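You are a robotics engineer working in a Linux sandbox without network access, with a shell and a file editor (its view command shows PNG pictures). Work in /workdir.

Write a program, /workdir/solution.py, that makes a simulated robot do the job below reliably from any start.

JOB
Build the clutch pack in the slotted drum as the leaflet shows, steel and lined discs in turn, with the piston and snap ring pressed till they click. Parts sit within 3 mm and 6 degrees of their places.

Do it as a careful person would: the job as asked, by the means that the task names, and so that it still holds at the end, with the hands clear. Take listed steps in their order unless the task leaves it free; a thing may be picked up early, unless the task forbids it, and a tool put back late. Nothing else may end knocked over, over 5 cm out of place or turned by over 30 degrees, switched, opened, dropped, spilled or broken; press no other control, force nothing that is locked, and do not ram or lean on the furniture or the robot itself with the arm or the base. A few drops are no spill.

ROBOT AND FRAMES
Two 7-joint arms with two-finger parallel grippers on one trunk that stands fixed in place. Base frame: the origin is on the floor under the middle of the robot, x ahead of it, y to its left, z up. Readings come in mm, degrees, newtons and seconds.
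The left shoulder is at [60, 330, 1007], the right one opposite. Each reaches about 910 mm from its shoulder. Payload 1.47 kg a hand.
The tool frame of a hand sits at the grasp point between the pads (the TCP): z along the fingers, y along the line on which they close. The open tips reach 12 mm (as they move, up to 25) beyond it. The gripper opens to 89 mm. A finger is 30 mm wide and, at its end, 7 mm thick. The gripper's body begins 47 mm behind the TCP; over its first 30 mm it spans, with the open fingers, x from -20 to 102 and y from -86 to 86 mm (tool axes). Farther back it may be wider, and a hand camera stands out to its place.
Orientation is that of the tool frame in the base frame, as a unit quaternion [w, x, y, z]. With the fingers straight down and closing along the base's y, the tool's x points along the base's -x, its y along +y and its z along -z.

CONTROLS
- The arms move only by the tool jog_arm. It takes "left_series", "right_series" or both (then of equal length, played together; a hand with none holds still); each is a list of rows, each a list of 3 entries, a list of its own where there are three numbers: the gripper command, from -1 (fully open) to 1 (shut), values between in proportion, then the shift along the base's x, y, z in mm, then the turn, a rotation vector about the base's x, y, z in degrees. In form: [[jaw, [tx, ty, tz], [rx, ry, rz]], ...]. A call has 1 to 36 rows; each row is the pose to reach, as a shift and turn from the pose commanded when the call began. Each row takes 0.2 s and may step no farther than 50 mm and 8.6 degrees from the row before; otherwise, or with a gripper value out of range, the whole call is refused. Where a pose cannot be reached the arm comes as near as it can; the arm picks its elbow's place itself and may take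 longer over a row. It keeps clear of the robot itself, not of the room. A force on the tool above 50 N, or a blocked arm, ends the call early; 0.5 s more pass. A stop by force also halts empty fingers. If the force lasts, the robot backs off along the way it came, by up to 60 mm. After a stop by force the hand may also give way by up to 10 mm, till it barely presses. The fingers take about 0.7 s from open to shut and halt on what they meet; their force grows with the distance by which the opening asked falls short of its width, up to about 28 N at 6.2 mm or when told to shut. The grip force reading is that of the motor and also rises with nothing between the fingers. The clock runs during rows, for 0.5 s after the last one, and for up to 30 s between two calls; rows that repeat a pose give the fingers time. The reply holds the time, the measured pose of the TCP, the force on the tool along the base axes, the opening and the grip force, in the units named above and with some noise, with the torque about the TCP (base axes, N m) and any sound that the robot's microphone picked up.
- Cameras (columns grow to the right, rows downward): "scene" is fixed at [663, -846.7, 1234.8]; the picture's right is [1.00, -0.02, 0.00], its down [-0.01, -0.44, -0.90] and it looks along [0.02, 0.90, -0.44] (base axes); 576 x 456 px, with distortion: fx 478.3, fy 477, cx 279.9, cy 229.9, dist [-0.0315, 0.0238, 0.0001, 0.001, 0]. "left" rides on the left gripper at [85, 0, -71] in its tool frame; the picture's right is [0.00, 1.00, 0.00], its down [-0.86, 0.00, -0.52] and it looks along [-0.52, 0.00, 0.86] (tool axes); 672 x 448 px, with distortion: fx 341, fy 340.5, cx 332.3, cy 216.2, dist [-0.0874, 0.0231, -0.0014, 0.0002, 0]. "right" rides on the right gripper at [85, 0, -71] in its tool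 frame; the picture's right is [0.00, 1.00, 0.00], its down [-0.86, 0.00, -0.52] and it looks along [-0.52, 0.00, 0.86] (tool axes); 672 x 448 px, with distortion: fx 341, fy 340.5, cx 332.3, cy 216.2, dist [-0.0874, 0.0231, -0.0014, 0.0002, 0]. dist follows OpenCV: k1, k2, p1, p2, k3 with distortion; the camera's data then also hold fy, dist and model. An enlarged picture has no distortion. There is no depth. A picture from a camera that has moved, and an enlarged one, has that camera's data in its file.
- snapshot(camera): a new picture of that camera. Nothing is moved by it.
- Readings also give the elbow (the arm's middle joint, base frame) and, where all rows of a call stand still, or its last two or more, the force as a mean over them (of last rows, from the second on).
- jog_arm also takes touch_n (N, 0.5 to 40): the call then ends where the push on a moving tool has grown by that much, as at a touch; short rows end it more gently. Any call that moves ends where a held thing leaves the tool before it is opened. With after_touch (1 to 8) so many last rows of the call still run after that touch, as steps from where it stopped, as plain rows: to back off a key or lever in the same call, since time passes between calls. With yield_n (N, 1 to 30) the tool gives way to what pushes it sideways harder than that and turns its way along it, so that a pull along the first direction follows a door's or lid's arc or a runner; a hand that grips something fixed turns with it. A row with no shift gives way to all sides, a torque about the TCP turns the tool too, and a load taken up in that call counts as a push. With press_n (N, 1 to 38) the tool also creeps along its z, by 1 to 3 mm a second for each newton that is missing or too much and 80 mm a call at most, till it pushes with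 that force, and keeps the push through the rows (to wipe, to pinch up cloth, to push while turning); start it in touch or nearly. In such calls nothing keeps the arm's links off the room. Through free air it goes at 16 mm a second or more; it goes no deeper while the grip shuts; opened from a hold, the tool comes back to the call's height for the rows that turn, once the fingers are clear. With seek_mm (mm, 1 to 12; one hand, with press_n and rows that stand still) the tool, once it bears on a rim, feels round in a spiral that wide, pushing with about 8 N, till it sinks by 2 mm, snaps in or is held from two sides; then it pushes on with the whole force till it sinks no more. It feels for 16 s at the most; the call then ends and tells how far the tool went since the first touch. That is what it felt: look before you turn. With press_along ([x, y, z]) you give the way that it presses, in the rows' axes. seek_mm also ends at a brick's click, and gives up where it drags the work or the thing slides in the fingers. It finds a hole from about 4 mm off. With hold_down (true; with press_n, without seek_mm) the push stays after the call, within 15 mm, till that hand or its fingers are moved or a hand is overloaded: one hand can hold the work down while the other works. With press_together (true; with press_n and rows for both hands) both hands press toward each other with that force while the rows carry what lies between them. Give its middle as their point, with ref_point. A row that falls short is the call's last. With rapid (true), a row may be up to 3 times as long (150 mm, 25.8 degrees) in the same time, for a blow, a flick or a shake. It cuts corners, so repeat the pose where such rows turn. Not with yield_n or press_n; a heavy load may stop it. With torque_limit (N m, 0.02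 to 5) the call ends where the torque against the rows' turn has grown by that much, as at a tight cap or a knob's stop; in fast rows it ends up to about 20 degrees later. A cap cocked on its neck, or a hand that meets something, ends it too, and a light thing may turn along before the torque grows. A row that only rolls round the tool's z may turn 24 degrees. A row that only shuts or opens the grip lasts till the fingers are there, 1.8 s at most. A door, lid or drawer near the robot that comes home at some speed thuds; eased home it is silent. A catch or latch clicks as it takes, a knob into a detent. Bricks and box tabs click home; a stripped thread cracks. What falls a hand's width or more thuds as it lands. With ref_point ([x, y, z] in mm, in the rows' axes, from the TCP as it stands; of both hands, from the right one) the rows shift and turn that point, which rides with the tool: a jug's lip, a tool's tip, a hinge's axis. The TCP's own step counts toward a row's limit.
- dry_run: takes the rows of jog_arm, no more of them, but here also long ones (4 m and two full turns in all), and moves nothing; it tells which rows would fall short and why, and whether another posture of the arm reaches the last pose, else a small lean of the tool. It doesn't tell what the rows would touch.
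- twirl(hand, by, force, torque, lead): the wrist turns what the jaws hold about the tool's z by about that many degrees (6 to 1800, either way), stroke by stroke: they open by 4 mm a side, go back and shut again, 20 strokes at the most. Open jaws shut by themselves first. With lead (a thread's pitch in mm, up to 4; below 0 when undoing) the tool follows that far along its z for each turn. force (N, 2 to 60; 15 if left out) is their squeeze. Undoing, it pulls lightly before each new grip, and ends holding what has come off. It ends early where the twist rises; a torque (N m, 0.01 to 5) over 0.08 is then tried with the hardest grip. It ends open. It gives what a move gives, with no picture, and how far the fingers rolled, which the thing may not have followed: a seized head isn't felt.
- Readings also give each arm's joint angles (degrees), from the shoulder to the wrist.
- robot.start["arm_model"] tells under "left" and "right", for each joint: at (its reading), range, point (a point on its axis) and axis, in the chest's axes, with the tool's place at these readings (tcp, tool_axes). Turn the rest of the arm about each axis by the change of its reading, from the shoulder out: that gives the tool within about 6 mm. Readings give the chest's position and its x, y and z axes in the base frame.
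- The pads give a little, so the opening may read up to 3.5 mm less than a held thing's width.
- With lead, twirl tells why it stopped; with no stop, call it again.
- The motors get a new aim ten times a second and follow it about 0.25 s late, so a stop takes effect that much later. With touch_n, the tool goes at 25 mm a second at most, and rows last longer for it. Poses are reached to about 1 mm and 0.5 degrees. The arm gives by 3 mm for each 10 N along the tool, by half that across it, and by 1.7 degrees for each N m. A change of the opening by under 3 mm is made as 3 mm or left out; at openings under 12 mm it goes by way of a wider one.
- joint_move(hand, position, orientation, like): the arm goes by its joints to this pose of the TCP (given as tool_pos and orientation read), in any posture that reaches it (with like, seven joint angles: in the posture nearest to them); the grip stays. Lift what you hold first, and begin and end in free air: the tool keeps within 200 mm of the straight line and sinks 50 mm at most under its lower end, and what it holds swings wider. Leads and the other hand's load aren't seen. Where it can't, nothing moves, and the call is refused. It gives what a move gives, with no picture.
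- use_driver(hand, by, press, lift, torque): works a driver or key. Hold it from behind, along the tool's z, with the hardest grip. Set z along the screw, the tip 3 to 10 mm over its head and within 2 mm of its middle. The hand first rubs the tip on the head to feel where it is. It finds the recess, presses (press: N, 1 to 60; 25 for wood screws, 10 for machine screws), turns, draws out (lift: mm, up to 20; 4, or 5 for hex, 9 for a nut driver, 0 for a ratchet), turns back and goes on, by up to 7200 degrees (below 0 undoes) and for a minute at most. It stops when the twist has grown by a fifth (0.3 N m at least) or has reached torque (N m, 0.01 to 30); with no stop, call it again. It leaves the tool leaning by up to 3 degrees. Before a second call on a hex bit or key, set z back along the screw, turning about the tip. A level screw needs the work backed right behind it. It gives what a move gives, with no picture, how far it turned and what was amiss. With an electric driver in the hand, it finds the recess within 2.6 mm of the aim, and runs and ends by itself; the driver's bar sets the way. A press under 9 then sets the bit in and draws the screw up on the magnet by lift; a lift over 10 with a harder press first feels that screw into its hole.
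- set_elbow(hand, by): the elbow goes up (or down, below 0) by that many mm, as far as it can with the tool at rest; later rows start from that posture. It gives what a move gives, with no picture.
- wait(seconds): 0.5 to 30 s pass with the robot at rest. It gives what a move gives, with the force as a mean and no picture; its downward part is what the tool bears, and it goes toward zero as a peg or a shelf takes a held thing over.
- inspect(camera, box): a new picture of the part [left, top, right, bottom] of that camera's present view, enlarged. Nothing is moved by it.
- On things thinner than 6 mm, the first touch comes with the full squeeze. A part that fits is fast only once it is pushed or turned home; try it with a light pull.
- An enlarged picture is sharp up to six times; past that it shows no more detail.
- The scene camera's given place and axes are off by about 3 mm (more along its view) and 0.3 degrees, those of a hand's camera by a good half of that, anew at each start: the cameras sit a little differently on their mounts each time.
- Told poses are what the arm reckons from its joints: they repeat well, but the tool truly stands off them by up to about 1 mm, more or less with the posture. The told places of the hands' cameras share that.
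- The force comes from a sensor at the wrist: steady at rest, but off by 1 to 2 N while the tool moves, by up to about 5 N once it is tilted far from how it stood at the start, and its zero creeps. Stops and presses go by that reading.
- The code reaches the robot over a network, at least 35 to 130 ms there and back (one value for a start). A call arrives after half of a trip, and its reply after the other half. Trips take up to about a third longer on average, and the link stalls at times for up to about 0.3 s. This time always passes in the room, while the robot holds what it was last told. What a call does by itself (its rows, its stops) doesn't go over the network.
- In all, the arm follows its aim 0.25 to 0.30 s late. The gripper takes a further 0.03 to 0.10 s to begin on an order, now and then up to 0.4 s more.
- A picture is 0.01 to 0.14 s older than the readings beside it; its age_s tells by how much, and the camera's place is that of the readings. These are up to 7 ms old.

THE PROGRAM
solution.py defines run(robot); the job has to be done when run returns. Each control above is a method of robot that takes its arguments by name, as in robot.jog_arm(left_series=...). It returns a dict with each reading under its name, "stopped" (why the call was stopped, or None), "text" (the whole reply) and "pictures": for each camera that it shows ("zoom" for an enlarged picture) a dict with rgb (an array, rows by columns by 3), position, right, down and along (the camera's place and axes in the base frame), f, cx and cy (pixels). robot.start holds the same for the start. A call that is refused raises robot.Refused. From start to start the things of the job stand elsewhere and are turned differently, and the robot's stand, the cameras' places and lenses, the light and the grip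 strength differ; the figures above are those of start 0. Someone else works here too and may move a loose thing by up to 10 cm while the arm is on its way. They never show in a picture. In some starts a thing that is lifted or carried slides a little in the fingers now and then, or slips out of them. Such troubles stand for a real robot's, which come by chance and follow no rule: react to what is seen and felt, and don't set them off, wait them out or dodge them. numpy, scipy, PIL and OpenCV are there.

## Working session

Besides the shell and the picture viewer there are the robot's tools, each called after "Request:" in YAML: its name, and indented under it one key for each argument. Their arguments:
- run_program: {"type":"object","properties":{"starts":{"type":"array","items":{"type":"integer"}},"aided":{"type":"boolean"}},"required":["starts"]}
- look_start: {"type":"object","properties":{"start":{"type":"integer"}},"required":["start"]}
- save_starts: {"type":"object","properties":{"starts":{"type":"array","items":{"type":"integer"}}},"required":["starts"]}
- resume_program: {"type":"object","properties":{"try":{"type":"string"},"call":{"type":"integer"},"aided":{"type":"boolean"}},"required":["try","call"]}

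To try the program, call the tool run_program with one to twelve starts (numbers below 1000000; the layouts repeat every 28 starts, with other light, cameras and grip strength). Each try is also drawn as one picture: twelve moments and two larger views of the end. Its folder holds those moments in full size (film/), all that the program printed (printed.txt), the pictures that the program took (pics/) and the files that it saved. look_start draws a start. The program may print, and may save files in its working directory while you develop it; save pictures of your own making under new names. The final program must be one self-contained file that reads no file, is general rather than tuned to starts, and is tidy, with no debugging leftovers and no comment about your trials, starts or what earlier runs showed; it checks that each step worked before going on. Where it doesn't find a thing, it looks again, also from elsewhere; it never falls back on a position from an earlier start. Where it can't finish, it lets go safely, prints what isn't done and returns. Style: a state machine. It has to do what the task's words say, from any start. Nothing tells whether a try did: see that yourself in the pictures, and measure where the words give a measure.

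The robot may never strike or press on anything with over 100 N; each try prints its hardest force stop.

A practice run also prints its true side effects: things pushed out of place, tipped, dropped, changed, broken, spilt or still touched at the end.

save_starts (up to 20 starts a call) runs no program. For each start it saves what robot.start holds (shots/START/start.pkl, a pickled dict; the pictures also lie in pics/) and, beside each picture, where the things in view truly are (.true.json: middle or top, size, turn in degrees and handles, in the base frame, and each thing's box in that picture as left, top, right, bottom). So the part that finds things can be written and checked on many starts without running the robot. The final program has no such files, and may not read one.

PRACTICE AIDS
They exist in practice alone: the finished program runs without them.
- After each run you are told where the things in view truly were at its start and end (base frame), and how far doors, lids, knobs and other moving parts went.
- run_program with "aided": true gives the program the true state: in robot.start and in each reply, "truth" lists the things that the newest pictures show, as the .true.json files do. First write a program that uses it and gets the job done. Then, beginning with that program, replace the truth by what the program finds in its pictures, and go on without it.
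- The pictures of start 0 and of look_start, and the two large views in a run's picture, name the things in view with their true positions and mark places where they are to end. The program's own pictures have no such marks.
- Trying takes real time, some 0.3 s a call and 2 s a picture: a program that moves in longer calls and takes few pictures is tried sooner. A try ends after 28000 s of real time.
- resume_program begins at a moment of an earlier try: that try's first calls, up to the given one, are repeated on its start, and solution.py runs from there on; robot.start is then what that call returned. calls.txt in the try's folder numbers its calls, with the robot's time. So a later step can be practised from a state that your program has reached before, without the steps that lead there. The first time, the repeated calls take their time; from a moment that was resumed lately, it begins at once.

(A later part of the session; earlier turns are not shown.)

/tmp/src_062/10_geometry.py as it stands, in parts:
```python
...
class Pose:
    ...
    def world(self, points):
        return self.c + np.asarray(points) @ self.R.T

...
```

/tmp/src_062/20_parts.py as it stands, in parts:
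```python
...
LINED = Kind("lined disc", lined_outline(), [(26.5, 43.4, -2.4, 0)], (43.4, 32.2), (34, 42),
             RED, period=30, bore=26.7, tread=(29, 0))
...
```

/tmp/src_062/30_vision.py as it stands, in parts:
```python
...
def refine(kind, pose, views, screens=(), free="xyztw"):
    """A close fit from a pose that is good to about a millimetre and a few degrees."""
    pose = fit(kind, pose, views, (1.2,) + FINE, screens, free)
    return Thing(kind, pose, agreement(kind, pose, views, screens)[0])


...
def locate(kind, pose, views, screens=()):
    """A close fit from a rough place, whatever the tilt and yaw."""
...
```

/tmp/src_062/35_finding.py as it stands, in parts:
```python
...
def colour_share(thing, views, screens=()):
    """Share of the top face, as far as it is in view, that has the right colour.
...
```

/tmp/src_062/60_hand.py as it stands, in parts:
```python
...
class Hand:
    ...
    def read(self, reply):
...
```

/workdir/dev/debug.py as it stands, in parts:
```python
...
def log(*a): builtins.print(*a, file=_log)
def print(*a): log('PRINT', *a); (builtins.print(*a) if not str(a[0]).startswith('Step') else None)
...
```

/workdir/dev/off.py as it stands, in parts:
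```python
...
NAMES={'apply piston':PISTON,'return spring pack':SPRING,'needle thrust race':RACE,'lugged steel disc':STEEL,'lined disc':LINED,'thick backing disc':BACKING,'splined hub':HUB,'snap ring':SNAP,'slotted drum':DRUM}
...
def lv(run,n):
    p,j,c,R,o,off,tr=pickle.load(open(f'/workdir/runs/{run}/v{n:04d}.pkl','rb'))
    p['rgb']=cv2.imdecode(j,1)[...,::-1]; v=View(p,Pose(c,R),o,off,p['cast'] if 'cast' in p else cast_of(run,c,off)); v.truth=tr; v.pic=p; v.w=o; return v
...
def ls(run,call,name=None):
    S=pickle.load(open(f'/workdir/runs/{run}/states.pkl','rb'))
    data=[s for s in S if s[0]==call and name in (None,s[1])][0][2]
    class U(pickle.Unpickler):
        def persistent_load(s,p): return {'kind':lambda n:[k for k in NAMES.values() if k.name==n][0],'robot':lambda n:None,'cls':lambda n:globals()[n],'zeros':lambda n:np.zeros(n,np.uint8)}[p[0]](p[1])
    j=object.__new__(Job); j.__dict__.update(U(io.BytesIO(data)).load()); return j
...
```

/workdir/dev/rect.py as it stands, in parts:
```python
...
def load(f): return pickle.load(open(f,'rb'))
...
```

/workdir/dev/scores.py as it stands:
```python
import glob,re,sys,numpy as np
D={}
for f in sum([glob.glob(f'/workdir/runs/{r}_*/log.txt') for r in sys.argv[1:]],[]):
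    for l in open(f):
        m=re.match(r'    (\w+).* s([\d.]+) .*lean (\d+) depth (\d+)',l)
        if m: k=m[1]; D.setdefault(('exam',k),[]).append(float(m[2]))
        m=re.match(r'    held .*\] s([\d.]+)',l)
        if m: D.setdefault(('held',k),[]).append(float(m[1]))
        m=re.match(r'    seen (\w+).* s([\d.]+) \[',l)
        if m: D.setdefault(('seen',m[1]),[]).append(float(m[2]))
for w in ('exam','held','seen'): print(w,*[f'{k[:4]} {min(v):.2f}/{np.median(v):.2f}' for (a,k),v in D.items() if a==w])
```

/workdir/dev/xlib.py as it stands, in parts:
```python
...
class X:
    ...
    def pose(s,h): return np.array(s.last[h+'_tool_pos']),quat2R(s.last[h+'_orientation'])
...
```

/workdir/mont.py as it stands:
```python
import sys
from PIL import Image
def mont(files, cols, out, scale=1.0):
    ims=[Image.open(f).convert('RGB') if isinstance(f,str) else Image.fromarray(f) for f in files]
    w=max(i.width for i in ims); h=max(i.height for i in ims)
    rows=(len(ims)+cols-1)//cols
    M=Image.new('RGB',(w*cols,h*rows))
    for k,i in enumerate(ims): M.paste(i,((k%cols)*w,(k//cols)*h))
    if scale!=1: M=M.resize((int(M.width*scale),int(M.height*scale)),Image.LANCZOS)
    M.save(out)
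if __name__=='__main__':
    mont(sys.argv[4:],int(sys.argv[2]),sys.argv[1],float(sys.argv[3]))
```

```bash
cd /workdir; cat > dev/grasps.py <<'E'
import glob,re,sys,numpy as np
from collections import defaultdict
D=defaultdict(list)
for f in sum([glob.glob(f'/workdir/runs/{r}_*/log.txt') for r in sys.argv[1:]],[]):
    cur=None; txt=open(f).read()
    for l in txt.split('\n'):
        m=re.match(r'    (\w+).* s([\d.]+) .*lean (\d+) depth (\d+) w(\d+)( band)?',l)
        if m: key=(m[1][:4] if m[1][:4] not in() else 'disc',int(m[3]),int(m[4]),m[6] or ''); cur=None
        if re.match(r'#\d+ t=\d+ take',l): cur=[0,0,f]; D[key].append(cur)
        if cur is not None:
            if 'NOT HELD' in l: cur[0]=1
            if 'CHAOS' in l: D[key].pop(); cur=None; continue
            m=re.match(r'    held \[(.*?)\] \[(.*?)\]',l)
            if m: cur[1]=max(cur[1],np.linalg.norm(np.array(m[1].split(),float)))
for kind in sorted({k[0] for k in D}):
    print(kind,*[f"{k[1]}/{k[2]}{k[3][1:2]}:{sum(c[0] for c in v)}/{len(v)}({np.mean([c[1] for c in v if c[1]] or [0]):.1f})" for k,v in sorted(D.items()) if k[0]==kind and v])
E
python3 dev/grasps.py 035 036 037 041 043 046 050 052 059 062; python3 dev/scores.py 035 036 037 041 043 046 050 052 059 062;  grep -h "lean .* depth" runs/0{35,36,37,41,43,46,50,52,59,62}_start*/log.txt | grep -E " s0\.([1-4]|5[0-4])" | cut -c1-120
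```

```text
back 9/8:0/1(2.2) 12/9:1/1(8.8) 24/5:0/3(2.0) 24/6:0/2(1.0) 27/5:1/64(1.6) 27/6:0/1(1.3) 30/5:1/13(1.7) 30/6:0/15(1.4) 33/5:0/12(1.6) 36/5:0/10(1.7) 36/6:0/1(0.7) 39/5:0/3(2.0)
hub 0/12:2/33(1.3) 3/8:0/1(1.9) 3/9:0/1(1.9) 3/10:0/1(0.6) 3/12:0/11(1.2) 9/9:0/4(1.1) 9/10:0/7(1.1) 9/11:0/2(1.4) 9/12:0/5(1.1) 12/8:0/2(1.0) 12/9:0/2(1.0) 12/10:0/1(0.5) 12/11:0/4(1.4) 12/12:1/38(1.2) 15/8:0/1(1.1) 15/10:0/1(2.0) 15/11:0/1(1.5) 15/12:0/9(1.0) 21/10:0/1(0.9) 21/11:0/1(1.5) 21/12:0/9(1.4) 30/12:0/1(0.6)
line 6/3:0/1(0.9) 9/4:0/6(1.6) 12/4:0/1(1.1) 12/5:0/247(1.3) 15/4:0/6(1.3) 15/5:0/2(1.2) 15/6:0/44(1.2) 18/5:0/5(1.4) 18/6:0/2(1.4) 18/7:0/4(1.0) 21/5:0/3(1.2) 21/6:0/3(1.3) 21/8:0/41(1.1) 24/4:1/1(0.0) 24/5:1/2(1.4) 24/5b:0/1(6.9) 24/6:0/1(0.9) 27/6:0/1(1.1) 39/4:1/1(0.0)
pist 0/11:0/2(1.0) 3/11:0/4(1.0) 6/12:0/10(1.1) 9/12:0/19(1.2) 15/11:0/7(1.0) 15/12:0/6(1.2) 21/11:0/6(1.4) 21/12:2/42(1.0) 24/12:1/5(1.3) 27/12:0/7(0.9)
snap 0/2:0/1(2.4) 0/2b:0/3(0.0) 0/3:1/1(0.0) 0/3b:0/2(0.9) 0/4b:0/2(1.3) 0/5:0/2(2.0) 0/5b:0/3(1.3) 0/6b:0/1(0.8) 3/6:1/2(2.6) 6/6:0/1(2.5) 9/8:0/1(1.9) 15/3:0/1(2.5) 18/2:1/1(0.0) 18/2b:0/1(0.0) 18/4:1/1(0.0) 18/5b:0/1(1.5) 21/3:1/3(2.8) 21/4:0/1(2.2) 21/5b:0/3(1.8) 21/7:1/5(2.1) 24/1b:0/1(0.0) 24/3:1/1(2.1) 24/4:1/1(0.0) 24/5b:0/52(2.0) 27/3b:0/1(0.0) 27/4b:0/3(1.6) 27/5:0/4(2.0) 27/5b:0/6(2.2) 30/4b:0/3(1.5) 30/5:0/2(2.7) 30/5b:0/13(2.6) 33/3:1/2(5.6) 33/3b:0/1(0.0) 33/4b:0/3(1.5) 33/5:0/1(1.3) 33/5b:0/7(1.7) 36/3b:0/1(2.2) 36/5:0/4(2.8) 36/5b:0/2(2.0) 39/1b:0/1(0.0) 39/3b:0/1(0.0) 39/4b:1/2(2.4) 39/5:1/1(0.0) 39/5b:0/1(1.0)
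spri 0/9:0/2(1.4) 3/5:0/1(1.4) 3/6:0/1(1.0) 3/7:0/2(0.9) 3/8:0/3(1.1) 9/6:0/1(0.9) 9/7:0/4(0.8) 9/8:1/15(1.7) 9/9:0/9(1.8) 9/10:0/2(3.1) 9/11:0/1(0.8) 12/7:0/2(2.2) 12/8:1/8(1.5) 12/9:0/7(1.7) 12/10:1/25(1.4) 12/11:0/6(1.7) 12/12:0/1(0.9) 15/10:0/22(1.6) 15/11:0/2(2.1) 15/12:0/2(1.7)
stee 0/5:0/1(2.6) 3/6:0/2(3.0) 6/6:0/8(1.6) 9/8:0/2(2.0) 18/5:0/5(1.7) 21/5:0/3(2.4) 24/5:0/7(2.1) 24/6:0/3(1.6) 27/2b:0/1(0.7) 27/4:0/1(1.7) 27/5:1/283(1.9) 30/4:0/1(1.8) 30/5:0/28(1.7) 30/6:0/3(1.8) 33/4:0/1(2.6) 33/5:1/12(1.9) 36/5:0/14(2.3) 36/6:0/6(1.9)
thru 0/4:0/1(1.5) 3/4:0/1(1.3) 3/5:0/8(1.8) 6/3:0/1(1.1) 9/4:0/1(1.2) 9/5:0/1(2.1) 9/6:0/1(0.9) 9/7:0/75(2.1) 12/5:0/1(0.6) 12/7:1/10(2.0) 15/6:0/5(1.8) 15/7:0/1(2.2) 18/6:0/1(2.2) 18/7:0/1(1.7) 21/7:0/2(2.9) 24/7:0/1(1.8)
exam pist 0.44/0.68 spri 0.34/0.71 thru 0.46/0.76 stee 0.41/0.66 line 0.52/0.78 back 0.55/0.73 hub 0.46/0.62 snap 0.47/0.74
held pist 0.66/0.76 spri 0.59/0.71 thru 0.57/0.69 stee 0.60/0.77 line 0.77/0.89 back 0.68/0.79 hub 0.57/0.72 snap 0.55/0.78
seen pist 0.60/0.72 spri 0.60/0.72 thru 0.61/0.72 stee 0.63/0.78 line 0.66/0.85 back 0.63/0.73 hub 0.56/0.71 snap 0.61/0.77
    thrust [589.3   7.1 766.8] t5.7 y15.0 s0.49 TRUE [590.0, 8.0, 764.0] t0 y-90 err [-0.9 -0.9  0.9] l lean 9 depth 7 w
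    hub [ 680.6 -328.5  791. ] t10.7 y-5.2 s0.51 TRUE [677.0, -329.0, 776.0] t11 y40 err [ 0.6 -0.  -1.2] r lean 21 dept
    hub [589.5  87.8 794.7] t1.3 y1.1 s0.54 TRUE [589.0, 88.0, 778.0] t0 y76 err [ 0.2 -0.   0.2] r lean 0 depth 12 w38 
    hub [ 755.  -359.9  795.2] t0.1 y10.4 s0.54 TRUE [755.0, -360.0, 778.0] t0 y25 err [-0.   0.1  0.7] r lean 0 depth 1
    hub [589.8  87.8 794.9] t0.4 y-9.7 s0.53 TRUE [590.0, 88.0, 778.0] t0 y65 err [-0.3 -0.2  0.4] r lean 0 depth 12 w38
    hub [ 754.6 -360.1  794.7] t0.3 y10.2 s0.54 TRUE [755.0, -360.0, 778.0] t0 y25 err [-0.4  0.   0.2] r lean 0 depth 1
    hub [589.7  87.7 794.8] t0.7 y-10.0 s0.53 TRUE [589.0, 88.0, 778.0] t0 y65 err [ 0.5 -0.2  0.3] r lean 0 depth 12 w3
    thrust [589.8 -91.8 762.7] t2.7 y-15.5 s0.53 TRUE [590.0, -92.0, 764.0] t0 y-90 err [-0.2  0.1 -3.3] r lean 9 depth 
    hub [ 627.2 -191.9  796.6] t2.1 y-6.4 s0.49 TRUE [628.0, -192.0, 781.0] t2 y-172 err [-0.5  0.6 -0.9] r lean 0 depth
    hub [589.5 -12.4 793.6] t0.5 y-79.6 s0.49 TRUE [589.0, -12.0, 778.0] t0 y-155 err [ 0.5 -0.3 -0.9] r lean 12 depth 1
    thrust [591.4 -42.3 763.3] t3.8 y-14.8 s0.51 TRUE [590.0, -42.0, 764.0] t0 y-90 err [ 1.3 -0.3 -2.7] l lean 15 depth
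    hub [590.2  38.2 795.2] t0.5 y0.2 s0.46 TRUE [590.0, 37.0, 778.0] t0 y-75 err [0.3 1.3 0.7] r lean 0 depth 12 w38 co
    hub [591.3  38.  795.4] t0.6 y0.0 s0.48 TRUE [591.0, 37.0, 778.0] t0 y-75 err [0.5 1.  0.9] r lean 0 depth 12 w38 co
    hub [591.2  37.4 794.7] t0.2 y-9.9 s0.47 TRUE [591.0, 37.0, 778.0] t0 y-55 err [0.2 0.5 0.2] r lean 0 depth 12 w38 c
    hub [589.7 -12.5 795.6] t0.8 y10.4 s0.54 TRUE [589.0, -14.0, 778.0] t0 y55 err [0.8 1.7 1.1] r lean 3 depth 12 w38 c
    hub [590.1 -12.6 795.4] t0.7 y10.3 s0.53 TRUE [589.0, -14.0, 778.0] t0 y55 err [1.3 1.5 0.9] r lean 3 depth 12 w38 c
    hub [590.  -12.5 796.1] t1.0 y10.0 s0.53 TRUE [589.0, -14.0, 778.0] t0 y55 err [1.1 1.8 1.6] r lean 3 depth 12 w38 c
    thrust [588.9   8.9 766.9] t1.1 y15.0 s0.50 TRUE [590.0, 8.0, 764.0] t0 y-90 err [-1.1  0.9  0.9] l lean 9 depth 7 w
    hub [ 750.1 -392.5  794.8] t0.6 y12.6 s0.54 TRUE [750.0, -393.0, 778.0] t0 y28 err [0.3 0.5 0.3] r lean 21 depth 12 
    piston [788.4 315.3 779.6] t17.2 y-1.0 s0.46 TRUE [786.0, 315.0, 772.0] t17 y91 err [-0.3  0.1 -1. ] l lean 24 depth
    thrust [589.2 -87.8 763.2] t6.2 y-14.1 s0.50 TRUE [588.0, -88.0, 764.0] t0 y-89 err [ 1.4  0.3 -2.8] l lean 18 depth
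    hub [ 687.7 -343.1  786.6] t0.6 y8.8 s0.51 TRUE [688.0, -343.0, 770.0] t0 y-36 err [-0.1 -0.2  0.1] r lean 12 depth 
    piston [720.  171.4 782.2] t0.7 y-0.1 s0.52 TRUE [719.0, 171.0, 773.0] t0 y169 err [0.9 0.5 0.2] l lean 21 depth 12 
    thrust [589.2 -86.9 765.7] t1.9 y-13.0 s0.51 TRUE [589.0, -86.0, 764.0] t0 y-88 err [ 0.3 -0.9 -0.3] r lean 9 depth 
    steel  [755.1 230.3 764.2] t0.4 y-2.1 s0.46 TRUE [755.0, 230.0, 763.0] t0 y-62 err [ 0.1  0.3 -0. ] l lean 27 depth 
    steel  [755.3  98.  764. ] t0.6 y-7.6 s0.45 TRUE [755.0, 98.0, 763.0] t0 y-67 err [ 0.3 -0.  -0.2] l lean 27 depth 5
    hub [ 809.2 -395.7  788. ] t0.9 y12.5 s0.54 TRUE [808.0, -395.0, 770.0] t0 y118 err [ 1.5 -0.8  1.5] r lean 12 depth
    thrust [589.9 -91.8 764.7] t3.8 y-15.1 s0.51 TRUE [590.0, -92.0, 764.0] t0 y-90 err [-0.3  0.1 -1.3] r lean 9 depth 
    hub [ 566.7 -212.3  791.4] t20.2 y-7.9 s0.53 TRUE [571.0, -213.0, 775.0] t19 y-83 err [1.4 0.6 0.9] r lean 0 depth 1
    hub [590.6 -13.5 794.4] t0.6 y-74.7 s0.53 TRUE [590.0, -14.0, 778.0] t0 y-59 err [ 0.7  0.6 -0.1] r lean 12 depth 12
    thrust [590.  -92.3 765. ] t1.6 y-14.7 s0.54 TRUE [590.0, -92.0, 764.0] t0 y-90 err [-0.  -0.4 -1. ] r lean 9 depth 
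    thrust [590.4 -91.3 764.3] t1.7 y-14.8 s0.54 TRUE [590.0, -92.0, 764.0] t0 y-90 err [ 0.4  0.7 -1.7] r lean 9 depth 
    hub [ 646.  -437.6  796.3] t0.7 y-15.8 s0.54 TRUE [646.0, -438.0, 781.0] t0 y179 err [ 0.2  0.5 -1.2] r lean 9 depth
    thrust [591.4 -42.4 764.2] t1.6 y15.2 s0.50 TRUE [590.0, -42.0, 764.0] t0 y-90 err [ 1.4 -0.3 -1.8] l lean 0 depth 4
    thrust [592.1 -41.  763.2] t3.0 y-75.1 s0.50 TRUE [591.0, -41.0, 764.0] t0 y-90 err [ 1.   0.  -2.8] l lean 15 depth
    thrust [589.9 -91.6 766.2] t2.4 y-13.6 s0.52 TRUE [590.0, -92.0, 764.0] t0 y-90 err [0.  0.4 0.2] r lean 9 depth 7 w
    thrust [ 589.9 -192.5  764.7] t1.9 y15.1 s0.54 TRUE [590.0, -193.0, 764.0] t0 y-90 err [-0.   0.4 -1.3] r lean 3 dep
    thrust [590.9 -91.3 765.1] t1.7 y15.3 s0.52 TRUE [590.0, -92.0, 764.0] t0 y-90 err [ 0.9  0.6 -0.9] r lean 9 depth 7
    thrust [590.7 -92.6 766.3] t0.6 y14.8 s0.53 TRUE [590.0, -92.0, 764.0] t0 y-90 err [ 0.7 -0.6  0.3] r lean 9 depth 7
    hub [ 645.4 -438.6  796.5] t0.5 y-16.2 s0.53 TRUE [646.0, -438.0, 781.0] t0 y179 err [-0.6 -0.5 -1. ] r lean 12 dept
    thrust [ 590.5 -192.4  765.4] t0.8 y-15.4 s0.46 TRUE [590.0, -193.0, 764.0] t0 y-90 err [ 0.5  0.6 -0.6] r lean 3 de
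    hub [ 708.2 -323.3  793.7] t9.5 y-6.4 s0.47 TRUE [710.0, -323.0, 777.0] t9 y9 err [0.9 0.4 0.5] r lean 9 depth 12 w3
    lined  [ 730.  -319.   761.2] t6.1 y-4.7 s0.52 TRUE [730.0, -319.0, 760.0] t6 y-95 err [0.  0.2 0. ] r lean 12 depth
    hub [ 754.3 -560.1  796.1] t1.0 y-74.9 s0.47 TRUE [754.0, -560.0, 778.0] t0 y0 err [0.5 0.2 1.6] r lean 9 depth 11 w
    hub [ 566.2 -212.4  792.1] t20.3 y-7.5 s0.47 TRUE [571.0, -213.0, 775.0] t19 y-83 err [0.9 0.5 1.6] r lean 0 depth 1
    thrust [590.3   9.6 765.6] t0.4 y-14.9 s0.54 TRUE [590.0, 8.0, 764.0] t0 y-90 err [ 0.3  1.5 -0.4] l lean 9 depth 7 
    thrust [590.3 -92.5 766.8] t0.0 y-15.0 s0.47 TRUE [590.0, -92.0, 764.0] t0 y-90 err [ 0.3 -0.5  0.8] r lean 9 depth 
    hub [ 691.4 -425.3  787.5] t0.6 y-7.7 s0.49 TRUE [691.0, -425.0, 770.0] t0 y-113 err [ 0.4 -0.1  1. ] r lean 12 dept
    thrust [590.6 -91.8 765.4] t0.9 y-15.0 s0.52 TRUE [590.0, -92.0, 764.0] t0 y-90 err [ 0.6  0.3 -0.6] r lean 9 depth 
    hub [ 627.9 -191.8  797. ] t1.5 y-6.5 s0.46 TRUE [628.0, -192.0, 781.0] t2 y-172 err [ 0.4  0.3 -0.5] r lean 0 depth
    hub [589.6 -12.9 794.6] t0.5 y-74.9 s0.46 TRUE [589.0, -14.0, 778.0] t0 y-150 err [0.6 1.  0.1] r lean 12 depth 12 w
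    thrust [588.9 -41.4 765.3] t1.3 y-14.9 s0.46 TRUE [590.0, -42.0, 764.0] t0 y-90 err [-1.   0.6 -0.7] l lean 12 depth
    snap r [ 623.5 -421.7  764.3] t0.9 y-90.0 s0.47 TRUE [622.0, -420.0, 763.0] t0 y-90 err [ 1.5 -1.7  0.3] r lean 30 d
    thrust [590.5 -92.5 766.1] t0.2 y-15.2 s0.49 TRUE [590.0, -92.0, 764.0] t0 y-90 err [ 0.5 -0.5  0.1] r lean 9 depth 
    hub [ 745.7 -448.   795. ] t0.7 y-4.7 s0.50 TRUE [746.0, -447.0, 778.0] t0 y-140 err [-0.3 -0.8  0.5] r lean 9 depth
    thrust [589.7 -92.8 766.5] t0.4 y14.9 s0.53 TRUE [590.0, -92.0, 764.0] t0 y-90 err [-0.3 -0.8  0.5] r lean 9 depth 7
    piston [789.5 315.3 780.8] t16.4 y-0.7 s0.44 TRUE [786.0, 315.0, 772.0] t17 y91 err [1.  0.  0.1] l lean 24 depth 12
    spring [597.2 -16.7 770.1] t0.3 y-0.0 s0.54 TRUE [597.0, -16.0, 766.0] t0 y-93 err [ 0.2 -0.7 -0.4] r lean 9 depth 9
    thrust [589.9 -88.8 766.3] t1.1 y-13.9 s0.47 TRUE [588.0, -88.0, 764.0] t0 y-89 err [ 1.9 -0.8  0.3] l lean 21 depth
    steel  [770.3  84.2 763.1] t7.0 y-6.5 s0.49 TRUE [768.0, 84.0, 762.0] t8 y-67 err [ 2.2  0.3 -0.1] l lean 33 depth 5
    piston [720.2 170.7 783.2] t0.9 y0.1 s0.49 TRUE [720.0, 171.0, 773.0] t0 y169 err [ 0.3 -0.2  1.2] l lean 21 depth 1
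    thrust [588.7 -86.7 766.2] t0.9 y-12.7 s0.49 TRUE [588.0, -87.0, 764.0] t0 y-88 err [0.7 0.4 0.2] r lean 9 depth 7 w
    steel  [755.3  96.9 765.5] t0.7 y-7.7 s0.49 TRUE [755.0, 97.0, 763.0] t0 y-68 err [ 0.3 -0.1  1.3] l lean 27 depth 5
    steel  [755.9 229.4 764.7] t0.4 y-2.3 s0.45 TRUE [755.0, 230.0, 763.0] t0 y-62 err [ 0.9 -0.6  0.5] l lean 27 depth 
    piston [573.9 328.  778.1] t14.4 y-0.8 s0.46 TRUE [576.0, 328.0, 770.0] t14 y151 err [ 0.2  0.1 -0.6] l lean 9 depth
    thrust [589.6   7.  765.5] t0.2 y-14.8 s0.48 TRUE [590.0, 8.0, 764.0] t0 y-90 err [-0.4 -1.  -0.5] l lean 9 depth 7 
    steel  [765.3 185.1 764.6] t1.2 y-2.1 s0.52 TRUE [765.0, 185.0, 763.0] t0 y-62 err [0.3 0.1 0.4] l lean 27 depth 5 w
    steel  [755.5 329.4 764.1] t0.5 y-1.8 s0.49 TRUE [755.0, 330.0, 763.0] t0 y-62 err [ 0.5 -0.6 -0.1] l lean 27 depth 
    steel  [620.3 329.9 764.2] t0.6 y6.0 s0.52 TRUE [620.0, 330.0, 763.0] t0 y-54 err [ 0.3 -0.1 -0. ] l lean 27 depth 5
    piston [733.3 304.7 781.2] t1.1 y-0.5 s0.54 TRUE [733.0, 304.0, 772.0] t2 y-41 err [0.3 0.5 0.2] l lean 21 depth 12 
    thrust [589.6 -92.3 766.1] t0.7 y15.0 s0.50 TRUE [590.0, -92.0, 764.0] t0 y-90 err [-0.4 -0.3  0.1] r lean 9 depth 7
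    steel  [755.4 230.1 764.4] t0.3 y-1.9 s0.51 TRUE [755.0, 230.0, 763.0] t0 y-62 err [0.4 0.1 0.2] l lean 27 depth 5 w
    thrust [590.7 -92.3 766.8] t0.8 y-15.2 s0.52 TRUE [590.0, -92.0, 764.0] t0 y-90 err [ 0.7 -0.3  0.8] r lean 9 depth 
    hub [ 691.5 -425.4  788.4] t0.8 y-7.9 s0.52 TRUE [691.0, -425.0, 770.0] t0 y-113 err [ 0.6 -0.1  2. ] r lean 12 dept
    thrust [590.4 -92.3 765.9] t0.4 y14.9 s0.53 TRUE [590.0, -92.0, 764.0] t0 y-90 err [ 0.4 -0.3 -0.1] r lean 9 depth 7
    hub [ 627.9 -192.   797. ] t1.1 y-6.6 s0.51 TRUE [628.0, -192.0, 781.0] t2 y-172 err [ 0.2  0.  -0.5] r lean 0 depth
    hub [589.7 -13.7 795.2] t0.9 y-74.1 s0.51 TRUE [589.0, -14.0, 778.0] t0 y-149 err [0.7 0.1 0.7] r lean 12 depth 12 w
    thrust [589.3 -42.4 766.1] t1.6 y15.2 s0.51 TRUE [590.0, -42.0, 764.0] t0 y-90 err [-0.6 -0.4  0.1] l lean 12 depth 
    hub [ 624.4 -477.5  789.7] t19.2 y-5.1 s0.50 TRUE [625.0, -471.0, 775.0] t19 y-111 err [-0.8 -1.  -0.9] r lean 15 de
    thrust [590.4 -92.2 766.6] t0.6 y-15.1 s0.47 TRUE [590.0, -92.0, 764.0] t0 y-90 err [ 0.4 -0.1  0.6] r lean 9 depth 
    hub [ 746.2 -447.1  795.5] t0.9 y-4.7 s0.49 TRUE [746.0, -447.0, 778.0] t0 y-140 err [0.4 0.  1. ] r lean 12 depth 1
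    thrust [589.6 -91.7 765.5] t0.5 y15.0 s0.53 TRUE [590.0, -92.0, 764.0] t0 y-90 err [-0.5  0.4 -0.5] r lean 9 depth 7
    steel  [754.6  99.  764.1] t0.5 y-5.2 s0.54 TRUE [755.0, 100.0, 763.0] t0 y-65 err [-0.4 -1.  -0.1] l lean 27 depth 
    thrust [ 589.3 -191.9  765.3] t0.7 y-15.2 s0.49 TRUE [590.0, -192.0, 764.0] t0 y-90 err [-0.7  0.1 -0.7] r lean 3 de
    hub [ 707.5 -323.1  792.7] t9.2 y-6.4 s0.54 TRUE [710.0, -323.0, 777.0] t9 y9 err [ 0.   0.7 -0.6] r lean 0 depth 12
    hub [ 589.1 -112.5  794.3] t1.0 y-74.6 s0.54 TRUE [590.0, -113.0, 778.0] t0 y30 err [-1.2  0.4 -0.2] r lean 3 depth 
    thrust [590.  -91.3 766.1] t0.6 y-14.9 s0.49 TRUE [590.0, -92.0, 764.0] t0 y-90 err [0.  0.7 0.1] r lean 9 depth 7 w
    spring [593.1 -18.4 770.8] t0.5 y-0.2 s0.53 TRUE [593.0, -19.0, 766.0] t0 y-88 err [0.2 0.6 0.3] r lean 12 depth 11 
    thrust [588.9 -86.7 765.7] t0.3 y-12.7 s0.52 TRUE [588.0, -87.0, 764.0] t0 y-88 err [ 0.9  0.3 -0.3] r lean 9 depth 
    hub [ 700.4 -331.7  788. ] t0.6 y-3.9 s0.52 TRUE [700.0, -331.0, 770.0] t0 y41 err [ 0.4 -0.5  1.5] r lean 0 depth 1
    steel  [617.4 239.2 764.8] t1.5 y19.4 s0.54 TRUE [618.0, 238.0, 763.0] t0 y-41 err [-0.6  1.2  0.6] l lean 27 depth 
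    hub [ 746.7 -447.6  795.6] t2.6 y-4.7 s0.51 TRUE [746.0, -447.0, 778.0] t0 y-140 err [-0.1 -0.4  1.1] r lean 12 dept
    steel  [619.5 330.6 763.8] t0.1 y6.2 s0.54 TRUE [620.0, 330.0, 763.0] t0 y-54 err [-0.5  0.6 -0.4] l lean 27 depth 5
    steel  [627.6 201.9 758.5] t1.9 y2.2 s0.48 TRUE [606.0, 325.0, 763.0] t0 y-61 err [  21.5 -123.1   -5.7] l lean 0 de
    spring [572.5 112.1 764.1] t4.0 y-0.0 s0.34 TRUE [561.0, 106.0, 762.0] t16 y-96 err [11.4  5.8 -2.4] l lean 12 depth
    steel  [763.8 233.8 757.7] t0.7 y-0.1 s0.49 TRUE [620.0, 230.0, 763.0] t0 y-54 err [143.8   3.8  -6.5] l lean 15 dep
    steel  [621.  230.9 765.8] t0.1 y6.4 s0.54 TRUE [620.0, 230.0, 763.0] t0 y-54 err [1.  0.9 1.6] l lean 27 depth 5 w4
    steel  [603.6 100.9 765.3] t1.5 y3.1 s0.52 TRUE [603.0, 101.0, 763.0] t0 y-57 err [ 0.6 -0.1  1.1] r lean 27 depth 5
    hub [ 688.4 -343.8  788.1] t1.0 y9.1 s0.52 TRUE [688.0, -343.0, 770.0] t0 y-36 err [ 0.1 -0.8  1.6] r lean 12 depth 
    steel  [ 883.7 -152.6  766. ] t12.1 y23.9 s0.41 TRUE [745.0, -1.0, 798.0] t0 y-90 err [ 138.7 -151.3  -33.1] r lean 
```

```bash
cd /workdir; cat > dev/t19.py <<'E'
exec(open('/workdir/dev/off.py').read())
from multiprocessing import Pool
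def one(run):
    S=pickle.load(open(f'runs/{run}/states.pkl','rb')); ns=sorted(int(f[-8:-4]) for f in glob.glob(f'runs/{run}/v*.pkl')); out=[]
    for i,s in enumerate(S[:-1]):
        if s[1]!='examine': continue
        j=ls(run,s[0],'examine')
        if j.thing.kind in (LINED,): continue
        vs=[lv(run,n) for n in ns if n>s[0]][:2]
        t=locate(j.thing.kind,j.thing.pose,vs,j.screens)
        each=[refine(t.kind,t.pose,[v],j.screens,'xy').score for v in vs]
        mid=t.pose.world([0,0,-t.kind.height/2]); err=min([np.linalg.norm(mid-u['centre']) for v in vs for u in v.truth if NAMES.get(u['name']) is t.kind] or [99])
        out.append((t.kind.name[:4],t.score,np.mean(each),colour_share(t,vs,j.screens),err,run,s[0]))
    return out
if __name__=='__main__':
    runs=[r.split('/')[-1] for a in sys.argv[1:] for r in sorted(glob.glob(f'runs/{a}_start*'))]
    R=sum(Pool(2).map(one,runs,1),[])
    for k in sorted({r[0] for r in R}):
        g=[r for r in R if r[0]==k and r[4]<5]; print(k,len(g),'joint',np.sort([r[1] for r in g])[:4],'each',np.sort([r[2] for r in g])[:4],'colour',np.sort([r[3] for r in g])[:3])
    for r in R:
        if r[4]>=5: print('FALSE',r[0],np.round(r[1:5],2),r[5:])
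E
time python3 dev/t19.py 062 052 046 2>&1 | tail -20
```

```text
back 33 joint [0.62 0.63 0.63 0.66] each [0.67 0.69 0.7  0.72] colour [0.99 0.99 0.99]
hub 46 joint [0.52 0.58 0.58 0.58] each [0.58 0.58 0.59 0.59] colour [0.99 0.99 0.99]
pist 36 joint [0.57 0.58 0.6  0.61] each [0.63 0.64 0.64 0.64] colour [0.99 0.99 0.99]
snap 52 joint [0.62 0.64 0.64 0.65] each [0.68 0.68 0.68 0.69] colour [0.89 0.89 0.92]
spri 34 joint [0.61 0.62 0.62 0.62] each [0.63 0.64 0.65 0.65] colour [0.99 0.99 0.99]
stee 129 joint [0.52 0.54 0.54 0.55] each [0.55 0.56 0.57 0.57] colour [0.99 0.99 0.99]
thru 33 joint [0.68 0.68 0.7  0.7 ] each [0.74 0.75 0.75 0.76] colour [0.81 0.81 0.82]
FALSE hub [ 0.18  0.17  0.13 51.76] ('062_start313', 572)
FALSE stee [  0.14   0.15   0.86 141.22] ('062_start315', 360)
FALSE stee [  0.25   0.24   0.74 205.54] ('062_start356', 305)
FALSE stee [  0.13   0.13   0.9  125.45] ('052_start183', 347)
FALSE snap [ 0.09  0.09  0.16 31.81] ('052_start185', 611)
real	2m34.850s
user	4m24.177s
sys	0m37.326s
```

```bash
cd /workdir; cat > dev/slips.py <<'E'
import glob,re
for f in sorted(glob.glob('/workdir/runs/0[2-9]*_start*/log.txt')):
    L=open(f).read().split('\n')
    if any('CHAOS' in l for l in L): continue
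    kind='';st=''
    for i,l in enumerate(L):
        m=re.match(r'    (\w+).*lean (\d+) depth (\d+)',l)
        if m: kind=f'{m[1][:5]} {m[2]}/{m[3]}'
        m=re.match(r'#(\d+) t=(\d+) (\w+)',l)
        if m: st=m[3]
        if 'held thing left' in l:
            nxt=[x for x in L[i:i+14] if 'TRUE' in x and 'drum' not in x]
            t=re.search(r'TRUE (\[.*?\]) (t\d+)',nxt[-1]) if nxt else None
            print(f.split('/')[-2],kind,st,re.search(r'row (\d+)',l)[1],[round(float(x)) for x in l.replace('touch_n','').split()[2:5]],t and (t[1].replace('.0','')+t[2]), 'BUILT' if any('is built' in x for x in L) else '')
E
python3 dev/slips.py | cut -c1-120
```

```text
025_start3  press 1 [748, -56, 844] [746, -47, 826]t5 
037_start31 pisto 21/12 carry 5 [704, 383, 882] [710, 405, 769]t8 
040_start38 snap 0/1 take 3 [618, -475, 790] [651, -451, 755]t0 
040_start38 snap 0/1 take 3 [680, -478, 789] [743, -51, 841]t1 
041_start60 pisto 21/12 take 6 [650, 255, 827] [643, 253, 773]t0 
046_start118 pisto 21/12 carry 5 [625, 282, 884] [627, 277, 772]t12 BUILT
046_start121 sprin 12/10 carry 10 [719, -46, 868] [664, -37, 754]t0 BUILT
050_start150 pisto 24/12 carry 12 [774, 200, 882] [779, 226, 773]t0 BUILT
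052_start185 snap 24/1 take 4 [678, -329, 802] [661, -369, 755]t0 
052_start185 snap 18/2 take 5 [664, -328, 804] [662, -372, 755]t0 
052_start185 snap 0/2 take 3 [674, -334, 790] [663, -371, 755]t0 
052_start185 snap 0/2 take 3 [687, -341, 789] [662, -373, 755]t0 
052_start185 snap 39/1 take 4 [669, -333, 797] [661, -374, 755]t0 
052_start185 snap 0/2 take 3 [696, -356, 791] [657, -378, 755]t0 
052_start185 snap 27/3 take 3 [648, -338, 795] [658, -376, 755]t0 
052_start185 snap 39/3 take 3 [649, -336, 794] [658, -376, 755]t0 
052_start185 snap 33/3 take 3 [681, -342, 794] None 
053_start185 snap 0/1 take 3 [675, -330, 789] [664, -365, 755]t0 
053_start185 snap 0/2 take 3 [689, -335, 791] [664, -363, 755]t0 
053_start185 snap 0/2 take 4 [664, -323, 792] [664, -368, 755]t0 
053_start185 snap 0/2 take 3 [699, -350, 790] [663, -368, 755]t0 
053_start185 snap 0/1 take 3 [702, -362, 790] [663, -368, 755]t0 
053_start185 snap 24/1 take 4 [679, -331, 801] [661, -376, 755]t0 
053_start185 snap 39/3 take 3 [672, -337, 794] [661, -375, 755]t0 
053_start185 snap 18/3 take 3 [666, -334, 795] None 
054_start185   5 [677, -330, 786] None 
054_start185   7 [680, -328, 787] None 
054_start185   5 [682, -327, 788] None 
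054_start185   5 [686, -328, 788] None 
054_start185   5 [687, -328, 788] None 
054_start185   4 [688, -328, 791] None 
054_start185   6 [689, -328, 789] None 
054_start185   4 [685, -328, 790] None 
054_start185   6 [687, -328, 790] None 
054_start185   5 [684, -327, 792] None 
054_start185   9 [683, -332, 798] None 
054_start185   6 [679, -332, 794] None 
054_start185   8 [679, -337, 798] None 
055_start185   3 [682, -330, 787] None 
055_start185   2 [681, -333, 784] None 
055_start185   2 [677, -330, 785] None 
055_start185   2 [677, -330, 787] None 
055_start185   2 [678, -327, 787] None 
055_start185   3 [678, -333, 789] None 
055_start185   3 [671, -339, 788] None 
055_start185   3 [669, -348, 797] None 
055_start185   3 [673, -343, 792] None 
055_start185   3 [679, -349, 788] None 
055_start185   1 [684, -341, 782] None 
056_start185   2 [682, -330, 789] None 
056_start185   2 [680, -329, 788] None 
056_start185   2 [675, -331, 788] None 
056_start185   2 [671, -330, 788] None 
056_start185   2 [675, -331, 789] None 
056_start185   2 [673, -332, 789] None 
056_start185   2 [669, -334, 789] None 
056_start185   2 [664, -336, 789] None 
056_start185   2 [666, -339, 789] None 
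056_start185   2 [665, -341, 789] None 
056_start185   2 [662, -342, 789] None 
056_start185   3 [659, -341, 784] None 
056_start185   2 [672, -330, 789] None 
056_start185   2 [667, -328, 789] None 
056_start185   2 [659, -327, 789] None 
056_start185   2 [666, -325, 790] None 
057_start185   5 [676, -328, 789] None 
057_start185   4 [675, -331, 789] None 
057_start185   5 [671, -331, 788] None 
057_start185   7 [669, -336, 789] None 
057_start185   5 [666, -337, 789] None 
057_start185   5 [666, -339, 788] None 
057_start185   3 [665, -340, 789] None 
057_start185   7 [661, -350, 789] None 
057_start185   4 [657, -353, 789] None 
057_start185   5 [656, -355, 788] None 
057_start185   6 [666, -357, 790] None 
057_start185   5 [661, -358, 788] None 
057_start185   5 [656, -360, 789] None 
057_start185   3 [666, -367, 784] None 
057_start185   5 [671, -360, 789] None 
059_start196 hub 0/12 carry 4 [684, -328, 886] [691, -347, 773]t156 
059_start204 steel 27/5 take 1 [774, -24, 785] None 
062_start215 sprin 12/8 carry 10 [707, -40, 869] [657, -29, 754]t0 BUILT
062_start215 hub 12/12 carry 5 [760, -456, 888] [757, -460, 778]t0 BUILT
062_start215 snap 30/4 take 5 [627, -401, 813] [612, -448, 762]t9 BUILT
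062_start215 snap 39/4 carry 21 [724, -90, 869] [696, -192, 760]t6 BUILT
062_start356 thrus 12/7 take 1 [591, -36, 792] [589, -46, 792]t1 BUILT
```

```bash
cd /workdir; sh() { awk -v a="$2" -v b="$3" 'match($0,/^#[0-9]+/){n=substr($0,2,RLENGTH-1)+0} n>=a&&n<=b' runs/$1/log.txt | grep -v "cast\|cpu\|stee\[\|line\[\|hub\[\|snap\[" | cut -c1-170; }; echo 310; sh 062_start310 34 76 | head -50; echo 313; sh 062_start313 660 700 | head -50
```

```text
310
#34 t=60 choose
#34 t=60 examine
    piston [733.2 304.5 781.5] t1.9 y0.4 s0.70 TRUE [733.0, 304.0, 772.0] t2 y-41 err [0.3 0.2 0.5] l lean 21 depth 12 w34 cost 4.0 dir 1
#38 t=89 approach
   #40 l touch_n 731.6 305.1 829.5 F -0.1 0.1 -0.4 w 42.0 g 0.0 
    close pist [-0.2  0.   0.1] 0.0  [0.1 0.2 0.6]
#41 t=95 take
   #44 l 732.1 304.4 797.8 F -0.5 0.3 -0.4 w 34.0 g 28.5 
    held [-0.4  0.4 -0.6] [ 0.4  0.1 -0. ] s0.76 tilt 1.7 yaw 0.4 TRUE [733.0, 304.0, 800.0] t2 y-41 err [-0.3  0.2  0.2]
#46 t=102 carry
    held [-0.   0.9 -0.4] [ 0.3  0.5 -0. ] s0.78 tilt 0.3 yaw -29.7 TRUE [746.0, -51.0, 850.0] t0 y-71 err [0.5 0.8 0.1]
    drum [745.9 -49.8 827.4] y-89.9 moved [-0.1  0.1 -0. ] s0.76 n96 TRUE [745.0, -50.0, 791.0] t0 y-90 e
    drop 0.0 dir -30 to [744.3 -49.8 813.9]
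#48 t=108 lower
   #50 l touch_n 744.9 -50.6 863.0 F 0.1 0.1 -1.7 w 34.0 g 28.1 
   #56 l 744.6 -50.2 859.0 F -0.3 0.5 -1.1 w 34.0 g 27.8 
   #57 l 744.7 -49.8 858.3 F -1.1 1.0 -0.2 w 34.0 g 28.1 
   #63 l 743.8 -49.2 854.2 F -0.9 1.1 -0.9 w 34.0 g 27.8 
   #64 l 743.7 -49.3 853.5 F -1.1 0.6 0.0 w 34.0 g 27.9 
   #65 l 743.5 -49.0 852.4 F 1.8 -1.3 -0.8 w 34.0 g 27.7 
   #66 l 743.6 -49.1 852.0 F 0.1 0.2 1.0 w 34.0 g 28.0 
   #68 l 743.7 -49.1 851.7 F 0.2 0.2 2.0 w 34.0 g 27.6 
#72 t=129 carry
    held [-1.   0.4 -0.6] [ 0.6 -8.7 -0.1] s0.79 tilt 9.3 yaw -29.8 TRUE [745.0, -51.0, 850.0] t10 y-71 err [ 1.1  0.6 -0.4]
    drum [745.3 -49.5 827.4] y-89.6 moved [-0.6  0.3 -0. ] s0.69 n76 TRUE [745.0, -50.0, 791.0] t0 y-90 e
#74 t=130 put_back
   #76 l touch_n 758.3 360.1 797.0 F -0.2 0.2 -1.7 w 34.0 g 27.6 
#76 t=140 let_go
   #77 l 758.5 360.1 797.4 F -0.1 0.1 -0.4 w 39.3 g 0.0 
313
#661 t=946 check
   #662 r 745.5 1.3 867.6 F 0.2 0.1 -0.3 w 88.8 g 0.0 
    drum [744.2   0.2 826.7] y-90.8 moved [-0.4 -0.1 -0. ] s0.81 n627 TRUE [745.0, 0.0, 791.0] t0 y-91 err
    seen hub [744.1   0.2 830.6] t0.1 y-75.6 s0.72 [-0.1  0.  -0.1] TRUE [744.0, 0.0, 814.0] t0 y-61 err [0.1 0.1 0.1]
#665 t=949 step_done
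PRINT Step 13: the hub is in.
#665 t=949 choose
#665 t=949 examine
    snap r [ 624.  -445.9  760.8] t8.3 y-92.9 s0.84 TRUE [624.0, -446.0, 759.0] t9 y-93 err [-0.1  0.3  0.8] r lean 24 depth 5 w7 band cost 2.7 dir -6
#669 t=956 approach
   #671 r touch_n 626.3 -413.4 821.5 F -0.1 0.2 -0.1 w 15.5 g 0.1 
    close snap [ 0.1 -0.1 -0. ] 0.2  [-0.   0.2  0.8]
#672 t=963 take
   #675 r 625.5 -408.8 789.7 F 0.2 0.5 -0.3 w 7.3 g 27.8 
    held [ 0.4 -1.7  0.3] [-0.2  0.7 -3.3] s0.81 tilt 9.1 yaw -95.8 TRUE [621.0, -446.0, 788.0] t9 y-96 err [ 0.9 -0.2  0.4]
#677 t=969 carry
    held [-0.1 -2.1  0.5] [-0.1  0.6 -3.3] s0.82 tilt 0.3 yaw -90.6 TRUE [744.0, 1.0, 844.0] t0 y-91 err [-0.3  0.3  0.9]
    drum [744.4  -0.4 826.7] y-90.5 moved [ 0.2 -0.6 -0. ] s0.84 n173 TRUE [745.0, 0.0, 791.0] t0 y-91 err
    drop 7.0 dir 3 to [743.6  40.6 851.6]
#679 t=976 lower
#681 t=979 let_go
   #682 r 743.2 41.0 852.1 F 0.1 0.2 -0.1 w 15.8 g 0.0 
#683 t=982 check
   #684 r 743.2 41.4 869.9 F 0.3 0.1 -0.1 w 88.8 g 0.0 
    drum [744.3  -0.2 826.7] y-90.7 moved [-0.1  0.2  0. ] s0.77 n574 TRUE [745.0, 0.0, 791.0] t0 y-91 err
    seen snap r [743.9  -0.3 824.7] t0.7 y-85.7 s0.84 [-0.4 -0.1  2.8] TRUE [744.0, 0.0, 823.0] t0 y-86 err [-0.1 -0.3  0.7]
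#690 t=988 choose
#690 t=988 nudge
   #692 r touch_n 750.7 4.9 846.6 F -0.1 -0.2 2.7 w 70.0 g 0.7 
   #693 r touch_n 752.3 4.3 846.2 F -0.6 0.2 6.4 w 70.3 g 2.0 
#694 t=997 recover
#695 t=999 check
   #696 r 693.1 -24.3 883.7 F -0.1 -0.1 -0.1 w 88.8 g 0.1 
    drum [744.4   0.1 826.7] y-90.8 moved [ 0.1  0.3 -0. ] s0.80 n611 TRUE [745.0, 0.0, 791.0] t0 y-91 err
    seen snap r [743.9  -0.5 825.2] t1.3 y-90.8 s0.94 [-0.4 -0.6  3.3] TRUE [744.0, 0.0, 823.0] t0 y-91 err [-0.1 -0.5  1.2]
#699 t=1002 press
   #701 r touch_n 722.8 -38.9 855.3 F 0.5 0.0 -0.1 w 0.0 g 22.7 
   #703 l touch_n 764.9 41.5 856.1 F 0.2 -1.9 -0.4 w 0.0 g 18.6 
   #704 r 722.7 -38.7 854.2 F 0.2 0.1 0.1 w 0.0 g 22.9 
   #705 l 765.0 41.6 854.8 F 0.5 -1.7 -0.6 w 0.0 g 19.8 
   #706 l 764.9 41.5 854.0 F 0.0 -1.1 -0.7 w 0.0 g 19.2 
   #709 r 722.8 -38.8 853.3 F 0.2 0.1 0.0 w 0.0 g 23.0 
   #711 l 764.9 41.7 852.9 F 0.1 -1.3 0.9 w 0.0 g 19.2 
   #712 r 722.7 -38.8 852.4 F 0.2 -0.2 1.4 w 0.0 g 22.9 
   #713 r 722.7 -38.8 852.2 F 0.7 0.0 2.1 w 0.0 g 22.9 
   #714 l 764.7 41.8 852.6 F 0.4 -1.4 1.9 w 0.0 g 19.3 
   #715 r 722.8 -38.8 851.4 F -0.2 -0.4 4.3 w 0.0 g 23.2 
   #716 l 764.7 41.7 852.2 F -0.2 -0.8 3.6 w 0.0 g 19.5 
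   #717 r 722.9 -38.8 851.1 F -0.6 -0.8 5.3 w 0.0 g 22.5 
   #718 l 764.8 41.8 852.0 F 0.4 -1.6 4.5 w 0.0 g 19.1 
```

```bash
cd /workdir; bash dev/build.sh final; awk 'length>100' solution.py | head; cat src/10_geometry.py; python3 - <<'E'
import ast,re
s=open('/workdir/solution.py').read(); t=ast.parse(s)
names=set()
for n in ast.walk(t):
    if isinstance(n,(ast.FunctionDef,ast.ClassDef)): names.add(n.name)
    if isinstance(n,(ast.Import,ast.ImportFrom)): names|={(a.asname or a.name).split('.')[0] for a in n.names}
for n in t.body:
    if isinstance(n,ast.Assign):
        for x in ast.walk(n.targets[0]):
            if isinstance(x,ast.Name): names.add(x.id)
print('unused:',[n for n in names if len(re.findall(r'\b'+n+r'\b',s))<2])
print(re.findall(r'(?i).*\b(?:trial|debug|earlier run|open\(|pickle|truth)\b.*',s))
E
```

```text
1716 /workdir/solution.py
"""Builds the clutch pack in the slotted drum, in the leaflet's order.

Lengths are in mm, angles in degrees, forces in N. Parts are found by fitting their outlines
to the hand cameras' pictures. Discs and the snap ring are carried on fingers spread inside
their bore, the other parts are pinched. The hands lean outwards to reach the drum.
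"""
from collections import Counter
from dataclasses import dataclass, field, replace
from functools import cache, partial
from itertools import combinations, product

import cv2
import numpy as np
from scipy.spatial.transform import Rotation

# ---------------------------------------------------------------------------------------------
# Geometry
# ---------------------------------------------------------------------------------------------
UP = np.array([0.0, 0.0, 1.0])


def sin(angle):
    return np.sin(np.radians(angle))


def cos(angle):
    return np.cos(np.radians(angle))


def wrap(angle, period=360.0):
    return (angle + period / 2) % period - period / 2


def unit(v):
    return v / np.maximum(np.linalg.norm(v, axis=-1, keepdims=True), 1e-9)


def heading(v):
    return np.degrees(np.arctan2(v[..., 1], v[..., 0]))


def turn(vector):
    return Rotation.from_rotvec(vector, degrees=True).as_matrix()


def turn_between(first, second):
    """Rotation vector that takes one set of axes to another."""
    return Rotation.from_matrix(second @ first.T).as_rotvec(degrees=True)


def spin(angle):
    """The turn, or an array of turns, about z."""
    c, s = cos(angle), sin(angle)
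    return np.array([[c, s, 0 * c], [-s, c, 0 * c], [0 * c, 0 * c, 0 * c + 1]]).T


def tool_axes(direction, lean):
    """Fingers down, their tips leaning towards direction, with the camera on that side."""
    c, s = cos(lean), sin(lean)
    return spin(direction) @ np.array([[c, 0.0, s], [0.0, -1.0, 0.0], [s, 0.0, -c]])


class Pose:
    """A place c with axes R."""

    def __init__(self, c, R=None):
        self.c = np.array(c, float)
        self.R = np.eye(3) if R is None else R

    def __matmul__(self, other):
        return Pose(self.world(other.c), self.R @ other.R)

    def world(self, points):
        return self.c + np.asarray(points) @ self.R.T

    def local(self, points):
        return (np.asarray(points) - self.c) @ self.R

    def inverse(self):
        return Pose(-self.c @ self.R, self.R.T)

    def shifted(self, by):
        return Pose(self.c + by, self.R)

    def raised(self, height):
        return self.shifted(UP * height)

    def spun(self, angle):
        return Pose(self.c, self.R @ spin(angle))

    def level(self):
        return Pose(self.c, spin(self.yaw))

    @property
    def tilt(self):
        return float(np.degrees(np.arccos(np.clip(self.R[2, 2], -1, 1))))

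    @property
    def yaw(self):
        R = self.R
        return float(np.degrees(np.arctan2(R[1, 0] - R[0, 1], R[0, 0] + R[1, 1])))


def apart(a, b):
    """Level distance of two points."""
    return float(np.linalg.norm((np.asarray(a) - b)[:2]))


def turn_size(first, second):
    """Angle of the turn from one pose to another."""
    return float(np.linalg.norm(turn_between(first.R, second.R)))


def angle_between(a, b):
    return float(np.degrees(np.arccos(np.clip(unit(a) @ unit(b), -1, 1))))


def ring(radius, count, z=0.0):
    """Points on a circle about z."""
    angles = np.arange(count) * 360 / count
    return np.column_stack([radius * cos(angles), radius * sin(angles), np.full(count, z)])


unused: ['__post_init__', '__matmul__']
[]
```

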